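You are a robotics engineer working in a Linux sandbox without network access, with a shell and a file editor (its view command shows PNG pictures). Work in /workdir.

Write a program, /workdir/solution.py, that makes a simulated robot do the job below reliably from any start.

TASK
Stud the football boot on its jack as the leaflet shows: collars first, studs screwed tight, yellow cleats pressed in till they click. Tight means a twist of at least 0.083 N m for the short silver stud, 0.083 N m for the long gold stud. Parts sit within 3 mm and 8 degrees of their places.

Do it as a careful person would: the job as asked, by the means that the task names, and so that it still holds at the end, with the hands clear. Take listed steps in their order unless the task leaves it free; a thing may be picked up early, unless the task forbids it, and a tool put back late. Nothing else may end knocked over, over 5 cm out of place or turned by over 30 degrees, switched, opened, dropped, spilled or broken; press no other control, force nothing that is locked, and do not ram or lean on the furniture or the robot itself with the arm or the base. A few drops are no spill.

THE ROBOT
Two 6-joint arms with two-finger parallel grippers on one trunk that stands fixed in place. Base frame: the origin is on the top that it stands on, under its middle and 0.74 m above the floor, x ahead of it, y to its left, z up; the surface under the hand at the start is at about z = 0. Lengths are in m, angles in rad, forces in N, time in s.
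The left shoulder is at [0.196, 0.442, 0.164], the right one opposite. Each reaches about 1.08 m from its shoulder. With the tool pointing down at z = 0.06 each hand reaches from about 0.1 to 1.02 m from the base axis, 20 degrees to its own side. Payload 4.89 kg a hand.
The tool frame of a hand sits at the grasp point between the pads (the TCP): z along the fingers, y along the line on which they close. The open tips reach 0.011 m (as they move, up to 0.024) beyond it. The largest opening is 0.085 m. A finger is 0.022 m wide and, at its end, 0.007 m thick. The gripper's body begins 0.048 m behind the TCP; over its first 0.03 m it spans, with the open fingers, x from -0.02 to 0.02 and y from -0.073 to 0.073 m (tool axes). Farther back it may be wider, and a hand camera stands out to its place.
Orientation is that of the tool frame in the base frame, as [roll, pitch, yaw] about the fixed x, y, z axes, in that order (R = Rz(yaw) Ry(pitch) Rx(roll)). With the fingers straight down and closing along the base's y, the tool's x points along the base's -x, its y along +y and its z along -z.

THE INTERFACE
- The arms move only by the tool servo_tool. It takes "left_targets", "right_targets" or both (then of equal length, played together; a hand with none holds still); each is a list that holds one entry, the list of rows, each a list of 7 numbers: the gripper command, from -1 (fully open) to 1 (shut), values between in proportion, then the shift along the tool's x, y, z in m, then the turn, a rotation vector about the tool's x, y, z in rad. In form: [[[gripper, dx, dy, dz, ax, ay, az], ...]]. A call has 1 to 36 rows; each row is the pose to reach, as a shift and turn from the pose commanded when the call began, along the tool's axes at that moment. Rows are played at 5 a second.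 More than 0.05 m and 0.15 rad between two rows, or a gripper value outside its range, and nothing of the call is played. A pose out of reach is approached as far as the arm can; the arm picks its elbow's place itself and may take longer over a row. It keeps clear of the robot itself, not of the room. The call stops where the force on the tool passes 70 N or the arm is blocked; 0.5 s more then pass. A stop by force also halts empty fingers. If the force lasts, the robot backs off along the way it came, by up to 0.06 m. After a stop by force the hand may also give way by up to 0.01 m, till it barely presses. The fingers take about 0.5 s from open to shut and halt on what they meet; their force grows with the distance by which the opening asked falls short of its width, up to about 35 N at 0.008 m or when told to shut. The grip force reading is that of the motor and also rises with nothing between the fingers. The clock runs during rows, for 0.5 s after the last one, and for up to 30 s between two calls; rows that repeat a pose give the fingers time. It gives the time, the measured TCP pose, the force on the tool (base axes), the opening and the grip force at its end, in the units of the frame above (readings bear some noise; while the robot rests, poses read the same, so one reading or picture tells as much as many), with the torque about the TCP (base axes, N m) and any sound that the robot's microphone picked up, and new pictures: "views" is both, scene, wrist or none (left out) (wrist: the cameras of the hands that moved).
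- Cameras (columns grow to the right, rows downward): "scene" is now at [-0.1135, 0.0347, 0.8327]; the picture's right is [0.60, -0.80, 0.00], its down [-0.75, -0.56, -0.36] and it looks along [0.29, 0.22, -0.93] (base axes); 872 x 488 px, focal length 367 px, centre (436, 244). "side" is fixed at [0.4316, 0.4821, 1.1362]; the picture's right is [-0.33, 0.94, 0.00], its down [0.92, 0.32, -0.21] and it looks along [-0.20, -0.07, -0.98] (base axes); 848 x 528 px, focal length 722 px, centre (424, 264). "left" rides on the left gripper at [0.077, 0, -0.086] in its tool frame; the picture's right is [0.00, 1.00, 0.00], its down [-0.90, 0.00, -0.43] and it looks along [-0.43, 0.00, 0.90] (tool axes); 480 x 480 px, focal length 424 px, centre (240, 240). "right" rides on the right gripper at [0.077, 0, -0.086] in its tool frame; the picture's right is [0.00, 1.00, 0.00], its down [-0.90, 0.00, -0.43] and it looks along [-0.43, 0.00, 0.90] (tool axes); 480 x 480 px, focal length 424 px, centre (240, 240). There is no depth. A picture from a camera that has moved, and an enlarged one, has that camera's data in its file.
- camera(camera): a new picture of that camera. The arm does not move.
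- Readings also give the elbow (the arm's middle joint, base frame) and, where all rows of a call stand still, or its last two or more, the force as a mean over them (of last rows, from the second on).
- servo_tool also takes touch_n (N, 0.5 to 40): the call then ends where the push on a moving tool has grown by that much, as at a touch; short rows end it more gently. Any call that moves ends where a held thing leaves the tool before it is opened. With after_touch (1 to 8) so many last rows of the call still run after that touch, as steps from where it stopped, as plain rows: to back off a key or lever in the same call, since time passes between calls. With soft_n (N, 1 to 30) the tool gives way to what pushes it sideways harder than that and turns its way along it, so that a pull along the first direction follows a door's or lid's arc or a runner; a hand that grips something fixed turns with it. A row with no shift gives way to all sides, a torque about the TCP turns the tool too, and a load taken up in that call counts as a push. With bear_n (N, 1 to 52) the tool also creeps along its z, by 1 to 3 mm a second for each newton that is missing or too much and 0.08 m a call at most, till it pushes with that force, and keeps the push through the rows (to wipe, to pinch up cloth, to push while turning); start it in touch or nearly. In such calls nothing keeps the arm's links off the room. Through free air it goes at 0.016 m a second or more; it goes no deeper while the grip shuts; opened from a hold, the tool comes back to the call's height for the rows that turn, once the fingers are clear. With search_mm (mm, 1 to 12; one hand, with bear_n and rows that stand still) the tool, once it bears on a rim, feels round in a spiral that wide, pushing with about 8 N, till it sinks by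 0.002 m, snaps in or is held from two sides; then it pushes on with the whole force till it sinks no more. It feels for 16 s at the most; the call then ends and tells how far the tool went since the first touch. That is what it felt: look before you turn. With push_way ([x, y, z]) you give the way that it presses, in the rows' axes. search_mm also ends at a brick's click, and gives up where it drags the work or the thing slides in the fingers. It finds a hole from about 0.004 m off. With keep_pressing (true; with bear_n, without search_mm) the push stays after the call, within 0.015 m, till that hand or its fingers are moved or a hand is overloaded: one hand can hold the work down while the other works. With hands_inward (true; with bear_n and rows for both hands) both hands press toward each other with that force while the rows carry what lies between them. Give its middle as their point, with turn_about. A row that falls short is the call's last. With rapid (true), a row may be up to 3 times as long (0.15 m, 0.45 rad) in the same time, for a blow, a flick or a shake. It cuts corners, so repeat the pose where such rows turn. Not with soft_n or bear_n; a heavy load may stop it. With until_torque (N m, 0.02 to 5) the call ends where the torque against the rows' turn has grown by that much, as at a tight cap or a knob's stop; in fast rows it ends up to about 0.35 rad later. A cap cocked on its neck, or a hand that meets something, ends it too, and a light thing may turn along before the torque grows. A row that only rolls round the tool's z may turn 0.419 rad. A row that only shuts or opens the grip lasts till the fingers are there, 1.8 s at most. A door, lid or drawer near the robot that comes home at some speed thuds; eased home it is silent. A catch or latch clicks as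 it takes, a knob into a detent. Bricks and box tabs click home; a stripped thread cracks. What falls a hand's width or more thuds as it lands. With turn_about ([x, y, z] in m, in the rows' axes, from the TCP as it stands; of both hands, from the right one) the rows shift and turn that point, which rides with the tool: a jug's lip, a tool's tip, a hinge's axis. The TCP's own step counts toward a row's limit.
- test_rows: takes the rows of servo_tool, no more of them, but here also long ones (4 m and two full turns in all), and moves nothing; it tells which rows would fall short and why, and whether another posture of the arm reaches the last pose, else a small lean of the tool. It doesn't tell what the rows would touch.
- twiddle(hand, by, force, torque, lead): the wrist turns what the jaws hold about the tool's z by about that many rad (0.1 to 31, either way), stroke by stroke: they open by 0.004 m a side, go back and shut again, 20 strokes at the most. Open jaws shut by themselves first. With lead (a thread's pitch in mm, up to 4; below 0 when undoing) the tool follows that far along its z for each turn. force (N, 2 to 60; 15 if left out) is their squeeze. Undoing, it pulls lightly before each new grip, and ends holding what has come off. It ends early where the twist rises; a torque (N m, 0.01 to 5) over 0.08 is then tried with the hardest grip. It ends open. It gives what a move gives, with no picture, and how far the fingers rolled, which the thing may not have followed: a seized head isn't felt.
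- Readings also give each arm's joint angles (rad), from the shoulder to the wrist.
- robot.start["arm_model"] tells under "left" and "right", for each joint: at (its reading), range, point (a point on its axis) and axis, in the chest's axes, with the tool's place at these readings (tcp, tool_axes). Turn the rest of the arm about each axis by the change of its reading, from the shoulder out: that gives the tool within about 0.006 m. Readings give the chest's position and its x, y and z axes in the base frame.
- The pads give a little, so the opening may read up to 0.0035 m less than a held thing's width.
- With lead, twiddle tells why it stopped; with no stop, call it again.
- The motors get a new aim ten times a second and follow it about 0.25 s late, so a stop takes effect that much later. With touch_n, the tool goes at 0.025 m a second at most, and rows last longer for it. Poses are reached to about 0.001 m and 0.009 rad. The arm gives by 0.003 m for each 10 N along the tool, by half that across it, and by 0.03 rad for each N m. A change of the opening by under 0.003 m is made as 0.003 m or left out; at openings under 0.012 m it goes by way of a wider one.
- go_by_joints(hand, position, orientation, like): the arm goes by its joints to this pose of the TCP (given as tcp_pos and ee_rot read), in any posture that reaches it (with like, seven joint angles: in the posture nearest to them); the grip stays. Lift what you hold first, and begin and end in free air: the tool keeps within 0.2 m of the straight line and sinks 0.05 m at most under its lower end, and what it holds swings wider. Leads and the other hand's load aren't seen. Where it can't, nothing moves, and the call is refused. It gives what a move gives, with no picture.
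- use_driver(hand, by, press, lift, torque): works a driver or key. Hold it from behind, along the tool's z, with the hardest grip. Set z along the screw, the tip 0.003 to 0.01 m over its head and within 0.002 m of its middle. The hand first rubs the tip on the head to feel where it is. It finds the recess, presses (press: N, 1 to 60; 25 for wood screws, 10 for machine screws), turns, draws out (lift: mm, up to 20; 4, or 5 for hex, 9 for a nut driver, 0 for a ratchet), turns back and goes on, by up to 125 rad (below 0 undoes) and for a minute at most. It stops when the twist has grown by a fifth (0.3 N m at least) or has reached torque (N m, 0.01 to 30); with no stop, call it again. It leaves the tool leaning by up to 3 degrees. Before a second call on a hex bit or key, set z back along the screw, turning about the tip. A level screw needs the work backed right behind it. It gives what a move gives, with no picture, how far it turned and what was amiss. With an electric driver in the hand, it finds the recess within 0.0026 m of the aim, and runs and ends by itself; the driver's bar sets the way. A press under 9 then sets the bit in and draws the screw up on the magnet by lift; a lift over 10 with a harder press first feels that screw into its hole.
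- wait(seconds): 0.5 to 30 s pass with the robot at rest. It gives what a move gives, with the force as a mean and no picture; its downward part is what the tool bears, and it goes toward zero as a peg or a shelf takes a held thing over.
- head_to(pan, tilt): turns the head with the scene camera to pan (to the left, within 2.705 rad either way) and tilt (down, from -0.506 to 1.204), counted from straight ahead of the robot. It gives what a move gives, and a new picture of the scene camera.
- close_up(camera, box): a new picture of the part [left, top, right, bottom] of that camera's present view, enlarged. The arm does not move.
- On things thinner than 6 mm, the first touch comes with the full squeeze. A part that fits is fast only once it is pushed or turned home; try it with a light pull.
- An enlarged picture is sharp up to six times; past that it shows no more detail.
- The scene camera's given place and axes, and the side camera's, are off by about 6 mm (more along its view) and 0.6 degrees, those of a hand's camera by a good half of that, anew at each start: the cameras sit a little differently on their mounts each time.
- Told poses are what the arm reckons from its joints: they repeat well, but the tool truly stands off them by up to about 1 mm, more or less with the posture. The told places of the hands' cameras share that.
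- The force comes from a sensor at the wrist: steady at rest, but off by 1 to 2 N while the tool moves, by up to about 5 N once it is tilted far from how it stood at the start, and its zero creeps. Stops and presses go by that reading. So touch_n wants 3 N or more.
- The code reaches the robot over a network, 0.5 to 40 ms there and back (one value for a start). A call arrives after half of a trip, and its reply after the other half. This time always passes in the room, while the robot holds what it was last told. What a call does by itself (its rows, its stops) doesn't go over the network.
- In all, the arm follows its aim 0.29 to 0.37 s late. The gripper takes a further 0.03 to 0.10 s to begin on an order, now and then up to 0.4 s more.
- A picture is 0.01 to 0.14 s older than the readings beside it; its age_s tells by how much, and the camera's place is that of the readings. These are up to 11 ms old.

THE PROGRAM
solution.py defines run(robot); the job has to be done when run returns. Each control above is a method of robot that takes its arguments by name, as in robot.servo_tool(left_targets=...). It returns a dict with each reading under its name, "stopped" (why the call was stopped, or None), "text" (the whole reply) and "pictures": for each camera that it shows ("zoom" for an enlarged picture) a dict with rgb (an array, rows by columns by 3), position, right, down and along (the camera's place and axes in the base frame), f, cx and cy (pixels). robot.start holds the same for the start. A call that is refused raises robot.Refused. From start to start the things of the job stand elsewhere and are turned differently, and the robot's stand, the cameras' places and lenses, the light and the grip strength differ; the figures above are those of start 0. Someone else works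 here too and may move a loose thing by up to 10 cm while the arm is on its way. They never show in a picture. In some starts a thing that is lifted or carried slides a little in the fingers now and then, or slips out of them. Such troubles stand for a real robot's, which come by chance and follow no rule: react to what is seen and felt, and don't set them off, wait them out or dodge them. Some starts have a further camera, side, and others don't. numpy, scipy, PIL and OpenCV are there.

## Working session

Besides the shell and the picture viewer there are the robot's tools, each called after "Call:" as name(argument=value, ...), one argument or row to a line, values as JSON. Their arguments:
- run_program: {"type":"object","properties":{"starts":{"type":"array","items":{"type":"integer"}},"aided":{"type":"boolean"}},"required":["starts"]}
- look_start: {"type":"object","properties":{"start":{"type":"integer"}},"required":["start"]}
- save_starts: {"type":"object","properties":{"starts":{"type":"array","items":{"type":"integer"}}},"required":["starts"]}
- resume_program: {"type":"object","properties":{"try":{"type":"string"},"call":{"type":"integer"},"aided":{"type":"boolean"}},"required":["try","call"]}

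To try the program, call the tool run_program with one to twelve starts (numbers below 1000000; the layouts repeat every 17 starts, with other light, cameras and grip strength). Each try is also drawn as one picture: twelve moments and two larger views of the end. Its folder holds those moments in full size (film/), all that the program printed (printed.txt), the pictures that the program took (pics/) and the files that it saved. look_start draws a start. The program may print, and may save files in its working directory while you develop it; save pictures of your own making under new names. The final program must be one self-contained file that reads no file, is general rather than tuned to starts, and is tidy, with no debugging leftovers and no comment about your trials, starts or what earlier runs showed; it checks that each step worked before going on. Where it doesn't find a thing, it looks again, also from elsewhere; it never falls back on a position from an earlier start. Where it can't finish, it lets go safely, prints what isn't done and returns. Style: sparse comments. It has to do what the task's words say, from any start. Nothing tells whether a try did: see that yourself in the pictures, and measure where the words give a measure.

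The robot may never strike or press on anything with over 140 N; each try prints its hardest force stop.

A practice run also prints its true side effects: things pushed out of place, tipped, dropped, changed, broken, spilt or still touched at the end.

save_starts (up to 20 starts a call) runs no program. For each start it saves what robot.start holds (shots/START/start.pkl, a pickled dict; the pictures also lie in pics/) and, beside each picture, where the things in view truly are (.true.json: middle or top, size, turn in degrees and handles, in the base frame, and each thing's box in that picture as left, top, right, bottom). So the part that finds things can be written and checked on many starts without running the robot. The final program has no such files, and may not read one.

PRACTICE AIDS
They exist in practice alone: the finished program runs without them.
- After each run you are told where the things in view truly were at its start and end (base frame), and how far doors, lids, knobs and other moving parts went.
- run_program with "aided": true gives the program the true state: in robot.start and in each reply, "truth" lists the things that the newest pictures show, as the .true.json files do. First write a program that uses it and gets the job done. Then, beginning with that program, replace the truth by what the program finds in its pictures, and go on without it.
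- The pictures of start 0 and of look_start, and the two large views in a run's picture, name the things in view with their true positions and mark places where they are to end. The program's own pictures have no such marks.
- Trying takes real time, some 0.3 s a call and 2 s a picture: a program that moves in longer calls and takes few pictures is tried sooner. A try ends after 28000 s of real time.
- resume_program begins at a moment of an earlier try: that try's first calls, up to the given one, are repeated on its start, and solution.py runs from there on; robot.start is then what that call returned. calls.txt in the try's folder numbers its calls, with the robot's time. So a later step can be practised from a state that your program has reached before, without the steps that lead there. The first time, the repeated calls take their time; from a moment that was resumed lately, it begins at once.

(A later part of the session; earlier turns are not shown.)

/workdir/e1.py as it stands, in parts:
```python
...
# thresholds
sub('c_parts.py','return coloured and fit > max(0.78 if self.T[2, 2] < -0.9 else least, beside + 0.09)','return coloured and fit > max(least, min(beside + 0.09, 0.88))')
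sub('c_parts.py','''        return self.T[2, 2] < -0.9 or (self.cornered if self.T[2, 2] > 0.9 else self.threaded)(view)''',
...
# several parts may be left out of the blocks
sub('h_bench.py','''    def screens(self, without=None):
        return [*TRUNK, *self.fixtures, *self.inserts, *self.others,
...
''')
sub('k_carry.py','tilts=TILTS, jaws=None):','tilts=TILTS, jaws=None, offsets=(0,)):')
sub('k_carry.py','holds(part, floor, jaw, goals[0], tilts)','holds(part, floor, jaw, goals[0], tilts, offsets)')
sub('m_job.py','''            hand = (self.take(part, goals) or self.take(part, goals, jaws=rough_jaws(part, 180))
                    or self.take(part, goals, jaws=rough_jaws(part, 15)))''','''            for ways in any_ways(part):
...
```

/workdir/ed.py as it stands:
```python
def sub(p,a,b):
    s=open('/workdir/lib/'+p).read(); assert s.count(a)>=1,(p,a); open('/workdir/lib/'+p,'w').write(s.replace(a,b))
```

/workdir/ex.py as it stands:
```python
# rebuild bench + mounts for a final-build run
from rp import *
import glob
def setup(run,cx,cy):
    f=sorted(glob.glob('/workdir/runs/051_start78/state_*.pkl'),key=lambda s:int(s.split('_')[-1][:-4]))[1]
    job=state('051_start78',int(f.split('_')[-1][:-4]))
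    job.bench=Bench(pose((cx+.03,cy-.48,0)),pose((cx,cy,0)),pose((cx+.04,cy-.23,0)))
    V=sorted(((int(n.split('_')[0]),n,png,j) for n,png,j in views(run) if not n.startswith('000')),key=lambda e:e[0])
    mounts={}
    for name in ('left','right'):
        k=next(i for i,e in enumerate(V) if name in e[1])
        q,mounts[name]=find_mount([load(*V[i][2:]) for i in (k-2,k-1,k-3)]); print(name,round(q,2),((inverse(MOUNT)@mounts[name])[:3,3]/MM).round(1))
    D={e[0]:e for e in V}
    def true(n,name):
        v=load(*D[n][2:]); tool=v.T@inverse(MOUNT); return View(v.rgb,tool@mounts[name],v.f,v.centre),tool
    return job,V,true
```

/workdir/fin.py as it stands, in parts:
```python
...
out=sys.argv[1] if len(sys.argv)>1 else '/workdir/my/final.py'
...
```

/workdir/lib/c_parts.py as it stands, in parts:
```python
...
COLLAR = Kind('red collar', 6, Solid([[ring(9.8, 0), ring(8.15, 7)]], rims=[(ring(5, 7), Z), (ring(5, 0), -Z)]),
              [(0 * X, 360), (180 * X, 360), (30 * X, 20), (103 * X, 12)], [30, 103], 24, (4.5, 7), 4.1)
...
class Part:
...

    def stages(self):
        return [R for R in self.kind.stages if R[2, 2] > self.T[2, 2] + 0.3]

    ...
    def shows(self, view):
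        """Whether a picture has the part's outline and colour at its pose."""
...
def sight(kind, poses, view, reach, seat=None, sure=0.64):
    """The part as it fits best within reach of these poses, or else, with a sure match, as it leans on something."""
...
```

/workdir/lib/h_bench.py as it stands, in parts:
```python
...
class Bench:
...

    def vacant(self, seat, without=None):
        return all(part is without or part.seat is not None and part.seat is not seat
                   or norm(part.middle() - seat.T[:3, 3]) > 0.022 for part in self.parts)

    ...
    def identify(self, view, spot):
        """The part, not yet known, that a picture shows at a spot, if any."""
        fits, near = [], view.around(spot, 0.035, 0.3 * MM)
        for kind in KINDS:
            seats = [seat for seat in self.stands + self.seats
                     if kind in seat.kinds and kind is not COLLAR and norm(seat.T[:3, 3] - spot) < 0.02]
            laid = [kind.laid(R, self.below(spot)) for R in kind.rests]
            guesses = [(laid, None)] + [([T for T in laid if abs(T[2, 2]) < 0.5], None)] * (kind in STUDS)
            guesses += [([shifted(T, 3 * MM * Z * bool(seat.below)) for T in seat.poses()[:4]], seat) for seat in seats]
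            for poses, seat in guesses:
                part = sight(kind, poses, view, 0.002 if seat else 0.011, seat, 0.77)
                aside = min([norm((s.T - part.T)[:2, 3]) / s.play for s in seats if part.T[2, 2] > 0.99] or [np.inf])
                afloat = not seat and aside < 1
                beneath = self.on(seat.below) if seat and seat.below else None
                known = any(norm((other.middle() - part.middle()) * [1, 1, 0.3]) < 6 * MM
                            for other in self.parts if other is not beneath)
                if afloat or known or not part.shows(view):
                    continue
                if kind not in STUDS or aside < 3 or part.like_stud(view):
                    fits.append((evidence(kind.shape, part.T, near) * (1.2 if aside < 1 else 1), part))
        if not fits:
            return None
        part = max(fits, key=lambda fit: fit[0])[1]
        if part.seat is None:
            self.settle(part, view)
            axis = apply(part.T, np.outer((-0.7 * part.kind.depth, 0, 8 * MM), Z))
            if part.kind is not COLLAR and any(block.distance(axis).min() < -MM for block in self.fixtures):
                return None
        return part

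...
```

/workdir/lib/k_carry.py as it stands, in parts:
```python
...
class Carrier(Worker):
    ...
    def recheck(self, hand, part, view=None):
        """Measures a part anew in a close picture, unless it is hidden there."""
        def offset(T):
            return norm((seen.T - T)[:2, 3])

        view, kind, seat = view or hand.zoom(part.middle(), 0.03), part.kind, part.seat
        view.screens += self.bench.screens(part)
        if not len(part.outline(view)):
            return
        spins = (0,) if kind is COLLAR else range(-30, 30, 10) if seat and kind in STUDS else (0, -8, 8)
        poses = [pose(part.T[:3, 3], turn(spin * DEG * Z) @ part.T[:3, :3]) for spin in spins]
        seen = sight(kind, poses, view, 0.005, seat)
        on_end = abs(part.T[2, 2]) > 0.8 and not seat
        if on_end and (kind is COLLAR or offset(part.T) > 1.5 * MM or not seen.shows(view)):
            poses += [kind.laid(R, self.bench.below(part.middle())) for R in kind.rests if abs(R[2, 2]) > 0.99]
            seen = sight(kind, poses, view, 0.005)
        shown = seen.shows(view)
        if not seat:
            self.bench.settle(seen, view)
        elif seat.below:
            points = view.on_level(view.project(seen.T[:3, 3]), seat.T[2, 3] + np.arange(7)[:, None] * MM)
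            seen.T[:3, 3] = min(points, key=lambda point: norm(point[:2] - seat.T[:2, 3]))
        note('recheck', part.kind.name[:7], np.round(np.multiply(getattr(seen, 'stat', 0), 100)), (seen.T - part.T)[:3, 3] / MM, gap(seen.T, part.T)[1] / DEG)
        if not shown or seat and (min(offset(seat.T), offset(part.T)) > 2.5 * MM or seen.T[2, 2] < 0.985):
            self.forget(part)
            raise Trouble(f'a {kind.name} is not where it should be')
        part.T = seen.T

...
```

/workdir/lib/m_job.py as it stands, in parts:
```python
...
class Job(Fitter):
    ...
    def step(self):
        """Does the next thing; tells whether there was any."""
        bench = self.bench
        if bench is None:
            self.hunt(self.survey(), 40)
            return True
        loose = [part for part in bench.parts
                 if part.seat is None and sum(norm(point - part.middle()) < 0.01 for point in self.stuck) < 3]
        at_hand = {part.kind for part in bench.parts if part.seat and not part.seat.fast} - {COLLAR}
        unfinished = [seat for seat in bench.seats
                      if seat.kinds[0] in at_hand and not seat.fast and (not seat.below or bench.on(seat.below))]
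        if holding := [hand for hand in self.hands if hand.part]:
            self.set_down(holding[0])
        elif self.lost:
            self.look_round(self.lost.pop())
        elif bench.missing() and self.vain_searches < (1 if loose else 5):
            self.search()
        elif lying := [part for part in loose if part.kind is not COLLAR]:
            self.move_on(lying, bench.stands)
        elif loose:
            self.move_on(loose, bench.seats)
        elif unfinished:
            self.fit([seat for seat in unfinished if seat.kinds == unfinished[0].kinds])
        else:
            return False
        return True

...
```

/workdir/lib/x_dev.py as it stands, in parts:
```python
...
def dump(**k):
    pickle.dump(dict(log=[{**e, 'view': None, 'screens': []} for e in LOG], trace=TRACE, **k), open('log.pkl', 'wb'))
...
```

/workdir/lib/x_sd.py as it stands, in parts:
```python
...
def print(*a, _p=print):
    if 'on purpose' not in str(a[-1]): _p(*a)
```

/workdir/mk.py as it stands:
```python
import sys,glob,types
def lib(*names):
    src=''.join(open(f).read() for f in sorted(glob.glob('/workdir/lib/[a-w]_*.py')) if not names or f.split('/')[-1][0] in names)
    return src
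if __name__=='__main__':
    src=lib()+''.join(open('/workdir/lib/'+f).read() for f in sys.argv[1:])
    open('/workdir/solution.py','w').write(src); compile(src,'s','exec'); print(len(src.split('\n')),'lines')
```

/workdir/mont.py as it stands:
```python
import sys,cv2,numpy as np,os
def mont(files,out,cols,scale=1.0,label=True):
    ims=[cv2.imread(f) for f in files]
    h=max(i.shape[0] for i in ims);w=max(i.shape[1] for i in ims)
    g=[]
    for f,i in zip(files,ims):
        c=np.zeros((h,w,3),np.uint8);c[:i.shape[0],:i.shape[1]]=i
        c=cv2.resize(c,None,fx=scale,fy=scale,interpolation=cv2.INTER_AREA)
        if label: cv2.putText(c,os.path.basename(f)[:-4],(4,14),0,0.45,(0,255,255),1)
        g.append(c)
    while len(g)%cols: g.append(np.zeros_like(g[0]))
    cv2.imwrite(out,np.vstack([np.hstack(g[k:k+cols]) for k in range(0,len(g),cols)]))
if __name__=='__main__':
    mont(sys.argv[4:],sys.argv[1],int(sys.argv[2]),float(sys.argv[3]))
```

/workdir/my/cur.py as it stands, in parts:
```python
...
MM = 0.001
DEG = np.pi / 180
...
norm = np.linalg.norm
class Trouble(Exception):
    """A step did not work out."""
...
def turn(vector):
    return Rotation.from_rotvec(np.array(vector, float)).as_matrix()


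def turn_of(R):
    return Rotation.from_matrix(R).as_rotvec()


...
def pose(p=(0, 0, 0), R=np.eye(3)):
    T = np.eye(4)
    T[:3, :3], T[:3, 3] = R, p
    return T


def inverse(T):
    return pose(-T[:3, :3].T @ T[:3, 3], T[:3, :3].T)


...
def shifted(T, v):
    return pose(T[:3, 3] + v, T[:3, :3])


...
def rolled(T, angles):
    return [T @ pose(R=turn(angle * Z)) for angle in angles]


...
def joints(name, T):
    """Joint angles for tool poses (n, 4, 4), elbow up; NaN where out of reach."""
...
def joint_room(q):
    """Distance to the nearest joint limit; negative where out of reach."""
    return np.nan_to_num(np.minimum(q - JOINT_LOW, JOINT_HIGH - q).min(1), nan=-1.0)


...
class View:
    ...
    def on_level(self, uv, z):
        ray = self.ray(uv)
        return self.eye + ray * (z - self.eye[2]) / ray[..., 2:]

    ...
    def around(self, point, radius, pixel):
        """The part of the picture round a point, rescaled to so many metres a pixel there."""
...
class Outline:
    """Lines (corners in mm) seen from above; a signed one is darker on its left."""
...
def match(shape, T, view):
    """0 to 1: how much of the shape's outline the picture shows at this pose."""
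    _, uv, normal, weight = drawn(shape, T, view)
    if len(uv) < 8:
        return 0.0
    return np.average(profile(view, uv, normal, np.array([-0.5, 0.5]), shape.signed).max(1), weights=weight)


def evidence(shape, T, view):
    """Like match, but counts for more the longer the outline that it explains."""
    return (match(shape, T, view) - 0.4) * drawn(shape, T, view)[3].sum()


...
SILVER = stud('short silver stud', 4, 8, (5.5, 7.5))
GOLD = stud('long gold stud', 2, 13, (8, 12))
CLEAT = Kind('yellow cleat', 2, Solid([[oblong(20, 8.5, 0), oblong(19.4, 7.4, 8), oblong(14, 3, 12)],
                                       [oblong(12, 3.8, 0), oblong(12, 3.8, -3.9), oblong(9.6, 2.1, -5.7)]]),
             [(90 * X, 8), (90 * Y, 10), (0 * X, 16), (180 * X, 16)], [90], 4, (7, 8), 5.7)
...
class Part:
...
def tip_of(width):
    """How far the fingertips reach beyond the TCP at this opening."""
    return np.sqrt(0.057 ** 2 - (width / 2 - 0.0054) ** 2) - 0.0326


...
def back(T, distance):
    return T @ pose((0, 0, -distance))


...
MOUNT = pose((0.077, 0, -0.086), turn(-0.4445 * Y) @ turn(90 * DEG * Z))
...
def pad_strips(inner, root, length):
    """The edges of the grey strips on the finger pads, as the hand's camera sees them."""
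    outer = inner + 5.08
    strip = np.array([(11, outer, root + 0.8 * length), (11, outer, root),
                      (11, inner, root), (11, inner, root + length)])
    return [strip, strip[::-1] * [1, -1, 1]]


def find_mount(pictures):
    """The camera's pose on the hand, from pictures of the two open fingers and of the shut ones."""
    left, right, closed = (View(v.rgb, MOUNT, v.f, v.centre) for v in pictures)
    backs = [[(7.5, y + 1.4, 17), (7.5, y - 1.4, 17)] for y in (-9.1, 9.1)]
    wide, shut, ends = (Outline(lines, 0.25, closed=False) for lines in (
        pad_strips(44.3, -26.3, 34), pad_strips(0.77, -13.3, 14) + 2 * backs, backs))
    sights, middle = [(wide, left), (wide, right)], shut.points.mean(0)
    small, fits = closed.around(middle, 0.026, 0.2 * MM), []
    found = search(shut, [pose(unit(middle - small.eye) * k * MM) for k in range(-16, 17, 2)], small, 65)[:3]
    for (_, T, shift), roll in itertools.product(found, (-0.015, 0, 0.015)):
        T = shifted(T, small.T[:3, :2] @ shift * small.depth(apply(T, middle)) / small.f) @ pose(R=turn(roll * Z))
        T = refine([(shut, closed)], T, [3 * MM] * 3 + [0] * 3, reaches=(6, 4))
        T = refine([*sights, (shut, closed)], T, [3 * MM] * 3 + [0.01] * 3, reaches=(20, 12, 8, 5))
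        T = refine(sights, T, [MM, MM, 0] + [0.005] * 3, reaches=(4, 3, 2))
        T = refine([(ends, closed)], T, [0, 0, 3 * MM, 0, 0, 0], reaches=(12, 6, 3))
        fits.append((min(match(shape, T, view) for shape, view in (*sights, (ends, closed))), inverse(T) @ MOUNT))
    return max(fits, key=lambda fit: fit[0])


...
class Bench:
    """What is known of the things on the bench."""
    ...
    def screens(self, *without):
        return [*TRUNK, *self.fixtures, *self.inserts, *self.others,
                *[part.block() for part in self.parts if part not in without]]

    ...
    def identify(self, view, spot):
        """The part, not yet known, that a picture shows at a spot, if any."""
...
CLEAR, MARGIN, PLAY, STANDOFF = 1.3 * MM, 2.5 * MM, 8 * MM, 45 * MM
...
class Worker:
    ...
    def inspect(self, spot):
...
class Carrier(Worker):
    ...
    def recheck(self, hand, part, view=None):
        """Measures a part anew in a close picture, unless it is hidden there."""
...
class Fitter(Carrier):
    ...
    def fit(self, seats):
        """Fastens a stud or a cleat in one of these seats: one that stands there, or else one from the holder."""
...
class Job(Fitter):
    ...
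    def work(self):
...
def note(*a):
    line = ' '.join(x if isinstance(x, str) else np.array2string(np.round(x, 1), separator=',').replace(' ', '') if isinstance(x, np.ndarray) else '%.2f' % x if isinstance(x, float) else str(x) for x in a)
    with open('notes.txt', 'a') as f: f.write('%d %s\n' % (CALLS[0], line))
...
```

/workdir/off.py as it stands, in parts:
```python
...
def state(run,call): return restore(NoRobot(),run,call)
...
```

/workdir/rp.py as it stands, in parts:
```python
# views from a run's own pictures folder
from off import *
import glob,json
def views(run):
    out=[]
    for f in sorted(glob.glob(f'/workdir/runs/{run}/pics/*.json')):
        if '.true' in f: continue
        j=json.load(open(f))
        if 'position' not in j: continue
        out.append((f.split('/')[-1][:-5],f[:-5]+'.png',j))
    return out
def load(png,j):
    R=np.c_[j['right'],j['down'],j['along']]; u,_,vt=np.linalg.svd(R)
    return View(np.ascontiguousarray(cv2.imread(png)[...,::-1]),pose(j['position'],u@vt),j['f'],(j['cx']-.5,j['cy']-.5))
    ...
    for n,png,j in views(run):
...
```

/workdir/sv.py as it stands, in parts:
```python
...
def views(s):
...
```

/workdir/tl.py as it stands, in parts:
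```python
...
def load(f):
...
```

```bash
cd /workdir && cat > dg.py <<'E'
from ex import *
job,V,true=setup('053_start151',.365,.34)
job.bench=b=Bench(pose((.39405,-.13907,0),turn(-.12*DEG*Z)),job.bench.tray,job.bench.boot)
cur.note=lambda *a:print('    ',*[np.round(x,1) if not isinstance(x,str) else x for x in a])
def seat_at(x,y): return min(b.stands,key=lambda s:norm(s.T[:2,3]-np.array([x,y])*MM))
def rc(n,name,kind,x,y,tip=False):
    v,tool=true(n,name); seat=seat_at(x,y); p=Part(kind,shifted(seat.T,kind.depth*Z*tip),None if tip else seat); b.parts=[p]
    print(n,name,'recheck')
    try: job.recheck(None,p,v); print('     ok',(p.T[:3,3]/MM).round(1),p.T[2,2].round(3),bool(p.seat))
    except Trouble as t: print('    ',t,len(b.parts),(p.T[:3,3]/MM).round(1),bool(p.seat))
def idf(n,name):
    v,tool=true(n,name); b.parts=[]; v.screens+=b.screens(); spot=v.on_level(np.array([240,240.]),.022)
    p=b.identify(v,spot); print(n,name,'identify',p and (p.kind.name,(p.T[:3,3]/MM).round(1),p.T[2,2].round(2),bool(p.seat)))
def who(n):
    def f(name):
        v,tool=true(n,name); v2=load(*[e for e in V if e[0]==n][0][2:])
        return max(match(Outline(pad_strips(ww/2+.77,(tip_of(ww*MM)/MM-37.7),37),.25,closed=False),tool,v) for ww in np.arange(0,30,.5))
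    return max(('right','left'),key=f)
if __name__=='__main__':
  for n,kind,x,y in ((242,GOLD,395,-190),(400,SILVER,335,-90),(301,SILVER,395,-90),(591,SILVER,335,-90),(1213,SILVER,395,-90),(1241,SILVER,395,-90),(2027,GOLD,395,-190),(2233,CLEAT,455,-115)):
    for name in ('right','left') if n>500 else ('right',): rc(n,name,kind,x,y)
  for n in (244,402,411,593,1215,1228,1248,1322,2029,2053):
    for name in ('right','left'): idf(n,name)
E
python3 dg.py
```

```text
left 0.9 [ 0.1  4.4 -1.3]
right 0.91 [-0.1  0.1 -2.1]
242 right recheck
     recheck long go [47.  8.  7. 51. 39.] [ 6.7 -7.5  0. ] 10.0
     a long gold stud is not where it should be 0 [ 393.9 -189.1   16. ] True
400 right recheck
     recheck short s [40.  5. -4.  3. -1.] [ 6.8 -6.7  0. ] 17.8
     a short silver stud is not where it should be 0 [334.2 -88.9  16. ] True
301 right recheck
     recheck short s [67. 21. -3.  2. -3.] [ 0.8 -1.8 -0. ] 30.6
     ok [395.  -90.8  16. ] 1.0 True
591 right recheck
     recheck short s [68. 15. -3.  1. -2.] [-2.3  2.   0. ] 17.8
     a short silver stud is not where it should be 0 [334.2 -88.9  16. ] True
591 left recheck
     recheck short s [44.  7. -8. -1. -4.] [-0.7  3.4 -0. ] 13.2
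     a short silver stud is not where it should be 0 [334.2 -88.9  16. ] True
1213 right recheck
     recheck short s [69. 20. -4.  1. -0.] [5.6 1.5 0. ] 29.0
     a short silver stud is not where it should be 0 [394.2 -89.1  16. ] True
1213 left recheck
     recheck short s [69. 19. -4.  1. -0.] [ 1.2 -0.7  0. ] 29.0
     ok [395.3 -89.8  16. ] 1.0 True
1241 right recheck
     recheck short s [74. 21. -4.  2. -2.] [ 0.3 -5.8  0. ] 29.2
     a short silver stud is not where it should be 0 [394.2 -89.1  16. ] True
1241 left recheck
     recheck short s [73. 21. -4.  1. -2.] [ 0.7 -0.8  0. ] 30.5
     ok [394.8 -89.9  16. ] 1.0 True
2027 right recheck
     recheck long go [76. 21. 12. 58. 40.] [-7.4  2.3  0. ] 13.7
     a long gold stud is not where it should be 0 [ 393.9 -189.1   16. ] True
2027 left recheck
     recheck long go [40.  5. -7. 32. -2.] [-2.7  2.5 -0. ] 6.8
     a long gold stud is not where it should be 0 [ 393.9 -189.1   16. ] True
2233 right recheck
     recheck yellow  [83. 27.  9. 81. 73.] [ 1.  -1.7  0. ] 3.4
     ok [ 455.1 -115.9   16. ] 1.0 True
2233 left recheck
     recheck yellow  [83. 27.  9. 81. 73.] [-4.  -1.7  0. ] 3.7
     a yellow cleat is not where it should be 0 [ 454.1 -114.2   16. ] True
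244 right identify ('long gold stud', array([ 392.7, -187.9,   16. ]), np.float64(1.0), True)
244 left identify ('long gold stud', array([ 395.9, -191.4,   26.6]), np.float64(1.0), False)
402 right identify ('short silver stud', array([333.1, -87.1,  16. ]), np.float64(1.0), True)
402 left identify ('short silver stud', array([335.9, -91.3,  26.6]), np.float64(1.0), False)
411 right identify ('short silver stud', array([327.3, -85.9,  26.6]), np.float64(1.0), False)
411 left identify ('short silver stud', array([332.2, -86.4,  26.6]), np.float64(1.0), False)
593 right identify ('short silver stud', array([331.5, -92.6,  26.6]), np.float64(1.0), False)
593 left identify None
1215 right identify ('short silver stud', array([399. , -86.7,  26.6]), np.float64(1.0), False)
1215 left identify ('short silver stud', array([395.4, -89.4,  16. ]), np.float64(1.0), True)
1228 right identify ('short silver stud', array([390.8, -92.7,  26.6]), np.float64(1.0), False)
1228 left identify ('short silver stud', array([394.8, -89.9,  16. ]), np.float64(1.0), True)
1248 right identify ('short silver stud', array([403.2, -90.2,  26.6]), np.float64(1.0), False)
1248 left identify ('short silver stud', array([395.2, -89.7,  16. ]), np.float64(1.0), True)
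1322 right identify ('short silver stud', array([319.1, -79.2,  22.5]), np.float64(0.0), False)
1322 left identify ('short silver stud', array([314.1, -78.6,  22.5]), np.float64(0.0), False)
2029 right identify ('long gold stud', array([ 392. , -187.7,   16. ]), np.float64(1.0), True)
2029 left identify ('long gold stud', array([ 386.9, -187.3,   26.6]), np.float64(1.0), False)
2053 right identify ('long gold stud', array([ 391.4, -188.1,   26.6]), np.float64(1.0), False)
2053 left identify ('long gold stud', array([ 392.6, -187.6,   16. ]), np.float64(1.0), True)
```

```bash
cd /workdir && cat > dg2.py <<'E'
from ex import *
import inspect
src=inspect.getsource(find_mount).replace('return max(fits, key=lambda fit: fit[0])','return fits').replace('def find_mount','def all_mounts')
exec(src,cur.__dict__)
run='053_start151'
V=sorted(((int(n.split('_')[0]),n,png,j) for n,png,j in views(run) if not n.startswith('000')),key=lambda e:e[0])
k=next(i for i,e in enumerate(V) if 'right' in e[1])
print([e[1] for e in V[k-4:k+6]])
vs=[load(*V[i][2:]) for i in (k-2,k-1,k-3)]
for q,M in cur.all_mounts(vs):
    D=inverse(MOUNT)@M; print(round(q,3),(D[:3,3]/MM).round(1),(turn_of(D[:3,:3])/DEG).round(2))
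from mont import mont
mont([V[i][2] for i in (k-2,k-3,k-1)],'my/m151.png',3,.7)
for n in (233,242,244,267,301,392,400,402,1356,1372,1375,2233,2235):
    e=[e for e in V if e[0]==n][0]; v=load(*e[2:]); t=v.T@inverse(MOUNT); print(n,(back(t,-STANDOFF-tip_of(.013))[:3,3]/MM).round(1),t[:3,2].round(2))
E
python3 dg2.py
```

```text
['036_left', '041_zoom', '043_zoom', '044_zoom', '045_right', '048_right', '050_right', '052_right', '054_right', '057_right']
0.908 [-0.1  0.1 -2.1] [-0.27  0.11 -0.1 ]
0.908 [-0.1  0.1 -2.1] [-0.27  0.11 -0.1 ]
0.908 [-0.1  0.1 -2.1] [-0.27  0.11 -0.1 ]
0.908 [-0.1  0.1 -2.1] [-0.27  0.11 -0.1 ]
0.908 [-0.1  0.1 -2.1] [-0.27  0.11 -0.1 ]
0.908 [-0.1  0.1 -2.1] [-0.27  0.11 -0.1 ]
0.908 [-0.1  0.1 -2.1] [-0.27  0.11 -0.1 ]
0.908 [-0.1  0.1 -2.1] [-0.27  0.11 -0.1 ]
0.908 [-0.1  0.1 -2.1] [-0.27  0.11 -0.1 ]
233 [ 390.3 -185.2   34.5] [ 0.35 -0.35 -0.87]
242 [ 389.8 -185.6   23.4] [ 0.35 -0.36 -0.86]
244 [ 395.  -190.5  109.2] [-0.3  0.3 -0.9]
267 [388.4 -88.4  33.8] [ 0.42  0.   -0.91]
301 [391.7 -90.6  21.4] [ 0.42 -0.   -0.91]
392 [331.1 -85.1  35.1] [ 0.36 -0.35 -0.87]
400 [330.  -86.6  22.7] [ 0.35 -0.34 -0.87]
402 [335.6 -91.8 109.1] [-0.3   0.3  -0.91]
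1356 [390.5 -89.   35.6] [ 0.57  0.   -0.82]
1372 [391.6 -91.2  23.8] [ 0.56 -0.02 -0.83]
1375 [393.1 -91.2  18.2] [-0.  0. -1.]
2233 [ 456.5 -114.5   18.1] [-0. -0. -1.]
2235 [ 455.2 -113.5  108.9] [ 0.43  0.   -0.91]
```

View /workdir/my/m151.png

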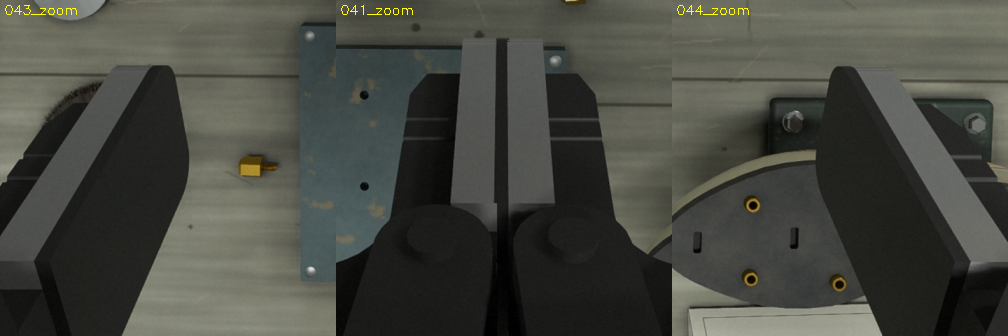

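```bash
cd /workdir && cat > dg2.py <<'E'
from dg import *
for n,name,z in ((242,'right',18.9),(244,'right',22),(301,'right',16.4),(335,'right',19.1),(400,'right',16.4),(402,'right',22),(1213,'left',16.4),(1215,'left',22),(1228,'left',22),(1241,'left',16.4),(1241,'left',27),(1248,'left',22),(1278,'left',16.4),(1280,'left',16.4),(1280,'right',16.4),(1375,'right',16.4),(2233,'right',19.1),(2233,'left',19.1),(2235,'right',22),(2235,'left',22),(2299,'left',19.1),(2299,'right',19.1)):
    v,t=true(n,name); print(n,name,(v.on_level(np.array([239.5,239.5]),z*MM)/MM).round(1),(joint_room(joints('left',[t]))>0)[0],(joint_room(joints('right',[t]))>0)[0])
rc(335,'right',CLEAT,455,-115)
for n in (1213,1215,1241,1278,1280,2233,2299):
    e=[e for e in V if e[0]==n][0]; print(n,e[3]['cx'],e[3]['cy'],e[3]['f'],e[3]['age_s'],who(n))
E
python3 dg2.py
```

```text
left 0.9 [ 0.1  4.4 -1.3]
right 0.91 [-0.1  0.1 -2.1]
242 right [ 395.2 -190.7   18.9] True True
244 right [ 394.6 -189.9   22. ] True True
301 right [395.3 -90.6  16.4] True True
335 right [ 456.  -113.9   19.1] True True
400 right [334.4 -90.6  16.4] True True
402 right [333.9 -89.9  22. ] True True
1213 left [392.5 -89.6  16.4] True False
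1215 left [393.  -88.8  22. ] True True
1228 left [392.4 -89.7  22. ] True True
1241 left [394.8 -85.7  16.4] True True
1241 left [394.8 -90.6  27. ] True True
1248 left [395.5 -94.   22. ] True True
1278 left [ 404.3 -100.9   16.4] True True
1280 left [399.9 -99.5  16.4] True True
1280 right [397.7 -94.9  16.4] True True
1375 right [393.2 -90.8  16.4] True True
2233 right [ 455.9 -113.5   19.1] True True
2233 left [ 450.8 -113.5   19.1] True True
2235 right [ 455.7 -113.4   22. ] True True
2235 left [ 451.  -112.9   22. ] True True
2299 left [ 461.2 -115.3   19.1] True True
2299 right [ 456.1 -115.4   19.1] True True
335 right recheck
     recheck yellow  [89. 24.  9. 75. 63.] [2.  0.2 0. ] 3.2
     ok [ 456.2 -114.    16. ] 1.0 True
1213 241.7 266.5 1403.1 0.025 left
1215 250.6 284.6 1800.4 0.038 right
1241 233.4 264.8 1403.1 0.037 left
1278 241.7 235.0 1403.1 0.033 right
1280 240.0 195.8 1338.4 0.023 right
2233 249.9 218.6 1393.4 0.044 right
2299 240.0 230.1 1393.4 0.032 right
```

```bash
cd /workdir && cat > /tmp/e.py <<'E'
from ed import sub
sub('k_carry.py','''        def offset(T):
            return norm((seen.T - T)[:2, 3])

        view, kind, seat''','''        def offset(found):
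            distance = min(norm((found.T - place.T)[:2, 3]) for place in (part, found.seat or part))
            return distance if found.shows(view) else np.inf

        view, kind, seat''')
sub('k_carry.py','''        on_end = abs(part.T[2, 2]) > 0.8 and not seat
        if on_end and (kind is COLLAR or offset(part.T) > 1.5 * MM or not seen.shows(view)):
''','''        if (stand := self.bench.stand_under(part)) and offset(seen) > 2.5 * MM:
            rise = kind.depth if seat else -kind.depth
            other = sight(kind, [shifted(T, rise * Z) for T in poses], view, 0.005, None if seat else stand)
            if offset(other) < offset(seen) - 1.5 * MM and other.T[2, 2] > 0.985:
                note('height', offset(seen) / MM, offset(other) / MM)
                part.T, part.seat = other.T, other.seat
                raise Trouble(f'a {kind.name} stands {"on the rim of" if seat else "down in"} its hole')
        if abs(part.T[2, 2]) > 0.8 and not seat and (kind is COLLAR or offset(seen) > 1.5 * MM):
''')
sub('k_carry.py','''        if not shown or seat and (min(offset(seat.T), offset(part.T)) > 2.5 * MM or seen.T[2, 2] < 0.985):
''','''        if not shown or seat and (seen.beside(part) > (4 if stand else 2.5) * MM or seen.T[2, 2] < 0.985):
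''')
sub('k_carry.py','''            distance = min(norm((found.T - place.T)[:2, 3]) for place in (part, found.seat or part))
            return distance if found.shows(view) else np.inf
''','''            return found.beside(part) if found.shows(view) else np.inf
''')
sub('c_parts.py','''    def stages(self):
        return [R''','''    def beside(self, other):
        """How far it stands from another part's place or from its own seat, whichever is nearer."""
        return min(norm((self.T - place.T)[:2, 3]) for place in (other, self.seat or other))

    def stages(self):
        return [R''')
sub('h_bench.py','''    def vacant(self''','''    def stand_under(self, part):
        """The holder's seat that a part stands upright in or at, if any."""
        return next((seat for seat in self.stands if part.kind in seat.kinds and part.T[2, 2] > 0.98
                     and norm((seat.T - part.T)[:2, 3]) < 7 * MM), None)

    def vacant(self''')
sub('h_bench.py','''afloat = not seat and aside < 1
''','''afloat = not seat and aside < 1 and seats[0] not in self.stands
''')
sub('h_bench.py','''                    fits.append((evidence(kind.shape, part.T, near) * (1.2 if aside < 1 else 1), part))
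''','''                    odds = 1 if aside >= 1 else 1.2 if seat else 1.1
                    fits.append((odds * evidence(kind.shape, part.T, near), part))
''')
sub('m_job.py','''(1 if loose else 5)''','''(1 if loose else 4 if unfinished else 7)''')
E
python3 - < /tmp/e.py; python3 fin.py; cat > dg2.py <<'E'
from dg import *
import dg
for dx,dy in ((0,0),(-1.3,.6)):
  job.bench=dg.b=b=Bench(pose((.39405+dx*MM,-.13907+dy*MM,0)),job.bench.tray,job.bench.boot)
  for n,name,kind,x,y in ((242,'right',GOLD,395,-190),(400,'right',SILVER,335,-90),(591,'right',SILVER,335,-90),(1213,'left',SILVER,395,-90),(2027,'right',GOLD,395,-190),(2233,'right',CLEAT,455,-115)): rc(n,name,kind,x,y)
  rc(1241,'left',SILVER,395,-90,True)
  for n,name in ((244,'right'),(402,'right'),(411,'left'),(593,'left'),(1215,'left'),(1228,'left'),(1248,'left'),(2053,'right'),(2235,'right')): idf(n,name)
for n,name,kind,tip in ((244,'right',GOLD,1),(402,'right',SILVER,1),(591,'right',SILVER,1),(593,'left',SILVER,1),(2027,'right',GOLD,1),(1213,'left',SILVER,0),(1215,'left',SILVER,0),(1228,'left',SILVER,0),(1241,'left',SILVER,0),(1248,'left',SILVER,0),(2233,'right',CLEAT,0),(2235,'right',CLEAT,0),(1375,'right',SILVER,0),(1864,'right',GOLD,0)):
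    v,t=true(n,name); out=[]
    for z in (0,kind.depth):
        c=v.on_level(np.array([240,240.]),.02+z); c[2]=.016+z
        p=sight(kind,rolled(pose(c),np.arange(0,180 if kind is CLEAT else 60,10)*DEG),v,.008); out.append(evidence(kind.shape,p.T,v.around(v.on_level(np.array([240,240.]),.022),.035,.3*MM)))
    print(n,'tip' if tip else 'seated',round(out[1]/out[0],3))
E
python3 dg2.py | grep -v "^[0-9]* [a-z]* recheck"
```

```text
2036 lines
unused local edges eye
unused global _
unused global _
unused global _
unused global _
undefined set()
left 0.9 [ 0.1  4.4 -1.3]
right 0.91 [-0.1  0.1 -2.1]
     height inf 3.2
     a long gold stud stands on the rim of its hole 1 [ 391.2 -187.6   26.6] False
     height inf 2.9
     a short silver stud stands on the rim of its hole 1 [331.4 -88.1  26.6] False
     recheck short s [68. 15. -3.  1. -2.] [-2.2  2.2  0. ] 17.9
     ok [331.9 -86.9  16. ] 1.0 True
     recheck short s [69. 19. -4.  1. -0.] [ 1.3 -0.7  0. ] 28.9
     ok [395.3 -89.8  16. ] 1.0 True
     height 7.9 2.4
     a long gold stud stands on the rim of its hole 1 [ 392.  -187.9   26.6] False
     recheck yellow  [83. 27.  9. 81. 73.] [ 1.1 -1.9  0. ] 3.3
     ok [ 455.1 -115.9   16. ] 1.0 True
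     height 5.6 1.1
     a short silver stud stands down in its hole 1 [394.8 -89.9  16. ] True
244 right identify ('long gold stud', array([ 393.2, -187.9,   16. ]), np.float64(1.0), True)
402 right identify ('short silver stud', array([333. , -87.6,  26.6]), np.float64(1.0), False)
411 left identify ('short silver stud', array([332.2, -86.4,  26.6]), np.float64(1.0), False)
593 left identify ('short silver stud', array([332.2, -87.6,  26.6]), np.float64(1.0), False)
1215 left identify ('short silver stud', array([395.4, -89.4,  16. ]), np.float64(1.0), True)
1228 left identify ('short silver stud', array([394.8, -89.9,  16. ]), np.float64(1.0), True)
1248 left identify ('short silver stud', array([395.2, -89.7,  16. ]), np.float64(1.0), True)
2053 right identify ('long gold stud', array([ 391.4, -188.1,   26.6]), np.float64(1.0), False)
2235 right identify ('yellow cleat', array([ 455.1, -115.3,   16. ]), np.float64(1.0), True)
     height inf 1.7
     a long gold stud stands on the rim of its hole 1 [ 391.3 -187.6   26.6] False
     height inf 1.5
     a short silver stud stands on the rim of its hole 1 [331.4 -88.   26.6] False
     recheck short s [68. 15. -3.  1. -2.] [-0.9  1.6  0. ] 17.9
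     ok [331.9 -86.9  16. ] 1.0 True
     recheck short s [69. 19. -4.  1. -0.] [ 2.6 -1.3  0. ] 28.9
     ok [395.3 -89.8  16. ] 1.0 True
     height 6.3 0.9
     a long gold stud stands on the rim of its hole 1 [ 392.  -187.9   26.6] False
     recheck yellow  [83. 27.  9. 81. 73.] [ 2.3 -2.5  0. ] 3.3
     ok [ 455.1 -115.9   16. ] 1.0 True
     height 6.4 2.5
     a short silver stud stands down in its hole 1 [394.8 -89.9  16. ] True
244 right identify ('long gold stud', array([ 393.2, -187.4,   16. ]), np.float64(1.0), True)
402 right identify ('short silver stud', array([333. , -87.6,  26.6]), np.float64(1.0), False)
411 left identify ('short silver stud', array([332.2, -86.4,  26.6]), np.float64(1.0), False)
593 left identify ('short silver stud', array([332.2, -87.6,  26.6]), np.float64(1.0), False)
1215 left identify ('short silver stud', array([395.3, -89.7,  26.6]), np.float64(1.0), False)
1228 left identify ('short silver stud', array([394.6, -89.7,  26.6]), np.float64(1.0), False)
1248 left identify ('short silver stud', array([395.2, -89.7,  16. ]), np.float64(1.0), True)
2053 right identify ('long gold stud', array([ 391.4, -188.1,   26.6]), np.float64(1.0), False)
2235 right identify ('yellow cleat', array([ 455.1, -115.3,   16. ]), np.float64(1.0), True)
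244 tip 1.068
402 tip 1.058
591 tip 1.09
593 tip 1.063
2027 tip 1.158
1213 seated 1.023
1215 seated 1.039
1228 seated 1.037
1241 seated 0.924
1248 seated 0.943
2233 seated 1.004
2235 seated 0.997
1375 seated 1.039
1864 seated 0.801
```

```bash
cd /workdir && cat > /tmp/e.py <<'E'
from ed import sub
sub('h_bench.py','''odds = 1 if aside >= 1 else 1.2 if seat else 1.1''','''odds = (1.1 if aside < 1 else 1) * (1.08 if seat and aside < 1.5 else 1)''')
E
python3 - < /tmp/e.py; cat lib/x_t3.py; sed -n '/def recheck/,/def take/p' lib/k_carry.py; cat > lib/x_t5.py <<'E'

def run(robot):
    job = Job(robot)
    def stop(self, seats): raise KeyboardInterrupt
    Job.fit = stop
    try:
        job.work()
    except KeyboardInterrupt:
        pass
    except Exception:
        traceback.print_exc()
    print('troubles', job.troubles, 'calls', CALLS[0]); dump()
E
python3 mk.py x_dev.py x_t5.py
```

```text
import traceback
def run(robot):
    job = Job(robot)
    try:
        while CALLS[0] < LIMIT:
            save(job)
            try:
                if not job.step(): break
            except FAULTS as t:
                note('TROUBLE', str(t)[:90]); note(traceback.format_exc()[-900:]); job.recover()
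    except Exception:
        traceback.print_exc()
    print('troubles', job.troubles, 'calls', CALLS[0]); dump()
LIMIT = 750
    def recheck(self, hand, part, view=None):
        """Measures a part anew in a close picture, unless it is hidden there."""
        def offset(found):
            return found.beside(part) if found.shows(view) else np.inf

        view, kind, seat = view or hand.zoom(part.middle(), 0.03), part.kind, part.seat
        view.screens += self.bench.screens(part)
        if not len(part.outline(view)):
            return
        spins = (0,) if kind is COLLAR else range(-30, 30, 10) if seat and kind in STUDS else (0, -8, 8)
        poses = [pose(part.T[:3, 3], turn(spin * DEG * Z) @ part.T[:3, :3]) for spin in spins]
        seen = sight(kind, poses, view, 0.005, seat)
        if (stand := self.bench.stand_under(part)) and offset(seen) > 2.5 * MM:
            rise = kind.depth if seat else -kind.depth
            other = sight(kind, [shifted(T, rise * Z) for T in poses], view, 0.005, None if seat else stand)
            if offset(other) < offset(seen) - 1.5 * MM and other.T[2, 2] > 0.985:
                note('height', offset(seen) / MM, offset(other) / MM)
                part.T, part.seat = other.T, other.seat
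                raise Trouble(f'a {kind.name} stands {"on the rim of" if seat else "down in"} its hole')
        if abs(part.T[2, 2]) > 0.8 and not seat and (kind is COLLAR or offset(seen) > 1.5 * MM):
            poses += [kind.laid(R, self.bench.below(part.middle())) for R in kind.rests if abs(R[2, 2]) > 0.99]
            seen = sight(kind, poses, view, 0.005)
        shown = seen.shows(view)
        if not seat:
            self.bench.settle(seen, view)
        elif seat.below:
            points = view.on_level(view.project(seen.T[:3, 3]), seat.T[2, 3] + np.arange(7)[:, None] * MM)
            seen.T[:3, 3] = min(points, key=lambda point: norm(point[:2] - seat.T[:2, 3]))
        note('recheck', part.kind.name[:7], np.round(np.multiply(getattr(seen, 'stat', 0), 100)), (seen.T - part.T)[:3, 3] / MM, gap(seen.T, part.T)[1] / DEG)
        if not shown or seat and (seen.beside(part) > (4 if stand else 2.5) * MM or seen.T[2, 2] < 0.985):
            self.forget(part)
            raise Trouble(f'a {kind.name} is not where it should be')
        part.T = seen.T

    def take(self, part, goals, **ways):
2127 lines
```

Call:
run_program(
  starts=[150,151],
)

```text
start 150: the program ran to its end; ended at 880 s after 449 calls; force stops 0; side effects: none; picture: runs/054_start150/film.png
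truly, at the start (base frame, m): red stud collar middle [0.235, 0.34, 0.02], turned -90.0 degrees; red stud collar middle [0.249, 0.376, 0.012], turned -86.0 degrees; red stud collar middle [0.251, 0.42, 0.012], turned -89.0 degrees; red stud collar middle [0.295, 0.34, 0.02], turned -90.0 degrees; red stud collar middle [0.295, 0.39, 0.02], turned -90.0 degrees; red stud collar middle [0.295, 0.44, 0.02], turned -90.0 degrees; short silver stud middle [0.246, 0.04, 0.006], turned -75.0 degrees; short silver stud middle [0.568, -0.108, 0.006], turned 180.0 degrees; short silver stud middle [0.142, 0.034, 0.006], turned -162.0 degrees; long gold stud middle [0.203, 0.169, 0.006], turned -93.0 degrees; long gold stud middle [0.351, 0.042, 0.006], turned 159.0 degrees; yellow cleat middle [0.371, 0.14, 0.004], turned -165.0 degrees; yellow cleat middle [0.407, 0.013, 0.004], turned -179.0 degrees; leaflet middle [0.543, 0.151, 0.133], turned -89.0 degrees
truly, at the end (base frame, m): red stud collar middle [0.331, 0.124, 0.122], turned 16.0 degrees; red stud collar middle [0.286, 0.073, 0.122], turned -115.0 degrees; red stud collar middle [0.329, 0.074, 0.122], turned -118.0 degrees; red stud collar middle [0.322, 0.233, 0.122], turned -119.0 degrees; red stud collar middle [0.279, 0.124, 0.122], turned 0.0 degrees; red stud collar middle [0.288, 0.233, 0.122], turned -91.0 degrees; short silver stud middle [0.295, -0.04, 0.016], turned -14.0 degrees; short silver stud middle [0.234, -0.14, 0.016], turned -45.0 degrees; short silver stud middle [0.235, -0.039, 0.016], turned -62.0 degrees; short silver stud middle [0.295, -0.091, 0.016], turned -76.0 degrees; long gold stud middle [0.235, -0.09, 0.019], turned 105.0 degrees; long gold stud middle [0.296, -0.14, 0.019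], turned 135.0 degrees; yellow cleat middle [0.355, -0.115, 0.019], turned -90.0 degrees; yellow cleat middle [0.355, -0.065, 0.019], turned -90.0 degrees; leaflet middle [0.543, 0.151, 0.133], turned -89.0 degrees; small brush wheel middle [0.295, -0.305, 0.017], turned -90.0 degrees
troubles 0 calls 449

start 151: the program ran to its end; ended at 1016 s after 580 calls; force stops 0; side effects: none; picture: runs/054_start151/film.png
truly, at the start (base frame, m): red stud collar middle [0.352, 0.293, 0.012], turned -84.0 degrees; red stud collar middle [0.335, 0.34, 0.02], turned -90.0 degrees; red stud collar middle [0.348, 0.39, 0.016], turned -89.0 degrees; red stud collar middle [0.395, 0.29, 0.02], turned -90.0 degrees; red stud collar middle [0.379, 0.352, 0.012], turned -96.0 degrees; red stud collar middle [0.395, 0.39, 0.02], turned -90.0 degrees; short silver stud middle [0.263, -0.178, 0.006], turned 78.0 degrees; short silver stud middle [0.239, 0.079, 0.006], turned 27.0 degrees; short silver stud middle [0.568, -0.262, 0.006], turned 133.0 degrees; short silver stud middle [0.612, -0.046, 0.006], turned 16.0 degrees; long gold stud middle [0.269, -0.051, 0.006], turned -85.0 degrees; long gold stud middle [0.407, -0.251, 0.006], turned -91.0 degrees; yellow cleat middle [0.634, -0.088, 0.004], turned -47.0 degrees; yellow cleat middle [0.524, -0.058, 0.004], turned 148.0 degrees; leaflet middle [0.597, 0.225, 0.133], turned -88.0 degrees; small brush wheel middle [0.395, -0.355, 0.017], turned -90.0 degrees
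truly, at the end (base frame, m): red stud collar middle [0.429, 0.024, 0.122], turned -10.0 degrees; red stud collar middle [0.379, 0.074, 0.122], turned -43.0 degrees; red stud collar middle [0.431, 0.074, 0.122], turned -3.0 degrees; red stud collar middle [0.422, 0.184, 0.122], turned -135.0 degrees; red stud collar middle [0.386, 0.024, 0.122], turned -156.0 degrees; red stud collar middle [0.388, 0.184, 0.122], turned -119.0 degrees; short silver stud middle [0.394, -0.089, 0.016], turned -180.0 degrees; short silver stud middle [0.334, -0.089, 0.016], turned 134.0 degrees; short silver stud middle [0.336, -0.19, 0.016], turned 121.0 degrees; short silver stud middle [0.394, -0.14, 0.016], turned -88.0 degrees; long gold stud middle [0.334, -0.14, 0.019], turned 105.0 degrees; long gold stud middle [0.394, -0.189, 0.019], turned 135.0 degrees; yellow cleat middle [0.455, -0.165, 0.019], turned -90.0 degrees; yellow cleat middle [0.455, -0.115, 0.019], turned -90.0 degrees; leaflet middle [0.597, 0.225, 0.133], turned -88.0 degrees; small brush wheel middle [0.395, -0.355, 0.017], turned -90.0 degrees
Held up: a long gold stud stands on the rim of its hole
Held up: a short silver stud stands on the rim of its hole
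Held up: a short silver stud stands on the rim of its hole
Held up: a short silver stud is not where it should be
troubles 4 calls 580
```

```bash
cd /workdir && grep -v STATE runs/054_start151/notes.txt | grep -vE "found|red col" | awk '$1>170 && $1<300' | cut -c1-130 | head -64; cat > dg2.py <<'E'
from off import *
import glob
for run in ('054_start151','054_start150'):
    f=sorted(glob.glob(f'runs/{run}/state_*.pkl'),key=lambda s:int(s.split('_')[-1][:-4]))[1]
    job=state(run,int(f.split('_')[-1][:-4])); print(job.bench.holder[:3,3]/MM,job.bench.boot[:3,3]/MM)
    for h in job.hands:
        D=inverse(MOUNT)@h.mount; print(h.name,(D[:3,3]/MM).round(1),(turn_of(D[:3,:3])/DEG).round(2))
E
python3 dg2.py
```

```text
171 recheck long go [80.,31.,12.,58.,48.] [0.5,-0.3,-0.] 0.07
174 pick right cost 2.69 tilt 0.00 w 15.00 14.80 [0.8,0.1,0.7]
178 put lift 0.00 [-1.2,0.5,-0.] [0.7,1.1,0.5] tilt 0.00 [367.7,-158.5,22.5]
182 --- long gold stud [369.3,-158.7,22.5] direct 0
184 recheck long go [84.,31.,12.,59.,46.] [0.9,-0.3,0.] 0.23
187 pick right cost 3.91 tilt 60.00 w 15.00 14.80 [1.,1.4,0.1]
190 hold 0.82 [-0.,0.2,-0.] [-2.1,0.4,-5.7] 14.80
190 seat 0.96 [0.5,-0.4,0.8]
194 probe [0.,0.,0.] 3.77 [-0.8,0.3,1.4]
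195 put lift 5.37 [-0.8,0.5,3.] [-0.8,-1.4,9.1] tilt -30.42 [392.7,-188.4,16.8]
198 height inf 4.74
198 TROUBLE a long gold stud stands on the rim of its hole
198 --- long gold stud [389.1,-185.3,30.3] direct 0
200 recheck long go [84.,27.,11.,59.,39.] [2.2,-1.,-0.8] 178.68
203 pick right cost 1.44 tilt 0.00 w 15.00 14.80 [0.8,0.5,0.1]
206 hold 0.82 [0.1,0.,0.] [0.2,1.1,0.5] 14.80
206 seat 0.95 [1.7,-1.1,0.9]
210 probe [0.,0.,0.] 2.93 [-0.5,0.4,1.8]
211 put lift 0.00 [-0.4,0.3,-0.3] [0.2,0.1,0.7] tilt -1.00 [393.9,-189.1,16.9]
214 recheck long go [84.,26.,10.,59.,38.] [-0.5,0.9,-0.] 0.01
214 --- short silver stud [261.8,-176.4,6.5] relay 0
216 recheck short s [63.,25.,-2.,6.,2.] [0.3,-0.6,-0.] 0.56
219 pick right cost 2.75 tilt 0.00 w 15.00 14.80 [0.1,0.7,0.5]
223 put lift 0.00 [-0.6,0.4,0.5] [0.2,0.7,1.] tilt 0.11 [412.9,-116.8,22.5]
227 --- short silver stud [413.,-116.3,22.5] direct 0
229 recheck short s [70.,26.,-4.,1.,-2.] [0.8,0.4,0.] 0.86
232 pick right cost 4.05 tilt 65.00 w 15.00 14.80 [1.,0.8,-0.1]
235 hold 0.79 [-0.4,-0.,-0.3] [0.2,-0.6,0.1] 14.80
235 seat 0.96 [0.5,-1.7,0.6]
239 probe [0.,0.,0.] 2.79 [-0.3,0.3,1.5]
240 put lift 6.71 [-0.3,0.3,1.8] [-0.3,-0.7,5.9] tilt -24.51 [392.8,-89.7,16.6]
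243 height 10.33 3.90
243 TROUBLE a short silver stud stands on the rim of its hole
243 --- short silver stud [388.9,-89.5,27.6] direct 0
246 recheck short s [79.,26.,-4.,3.,-1.] [1.4,-0.3,0.] 0.32
249 pick right cost 1.73 tilt 0.00 w 12.99 12.90 [0.5,0.2,-0.1]
252 hold 0.69 [0.2,-0.,0.1] [0.4,1.4,-0.2] 12.90
252 seat 0.95 [2.,-1.8,0.4]
256 probe [0.,0.,0.] 0.15 [-0.7,0.4,0.6]
257 put lift 0.00 [-0.7,0.6,0.3] [-0.1,0.1,2.9] tilt -1.56 [394.2,-89.9,16.4]
260 recheck short s [76.,21.,-4.,3.,-1.] [-0.9,0.7,0.] 0.05
260 --- yellow cleat [524.1,-57.3,4.3] relay 0
263 recheck yellow  [86.,32.,8.,58.,51.] [0.2,-0.4,0.] 0.07
266 pick right cost 4.62 tilt 20.00 w 20.00 19.20 [-0.3,0.8,0.7]
270 put lift 0.00 [-0.4,0.4,0.2] [1.3,-0.7,-0.3] tilt 19.88 [190.8,14.9,4.2]
274 --- yellow cleat [191.2,13.2,4.3] direct 0
277 recheck yellow  [77.,22.,6.,40.,38.] [2.1,1.5,0.] 0.06
280 pick right cost 5.20 tilt 65.00 w 20.00 19.60 [0.,1.5,0.9]
283 hold 0.75 [-0.2,0.1,-0.2] [-0.1,-0.6,0.2] 19.60
283 seat 0.93 [2.8,-0.1,-0.]
287 probe [0.,0.,0.] 1.03 [-0.9,0.2,0.1]
288 put lift 4.92 [-0.9,0.2,-0.4] [-0.2,0.7,1.9] tilt -24.31 [455.,-113.2,16.]
291 recheck yellow  [89.,22.,9.,77.,66.] [-0.4,-0.1,-0.] 0.42
291 --- yellow cleat [633.3,-87.5,4.3] relay 0
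293 recheck yellow  [83.,29.,9.,71.,56.] [-0.1,-0.5,0.] 0.11
296 pick right cost 3.35 tilt 0.00 w 20.00 20.00 [-0.3,0.8,0.5]
[ 392.224  -138.0418    0.    ] [405.5674 109.7892   0.    ]
right [-0.   0.1 -2.1] [-0.26  0.1  -0.07]
left [ 0.2  4.3 -1.2] [-0.37 -0.09 -0.33]
[295.2949 -90.1447   0.    ] [305.0244 159.8248   0.    ]
right [-0.2 -2.3 -1.5] [-0.08 -0.47  0.17]
left [-1.3  0.  -0.3] [-0.2   0.07 -0.08]
```

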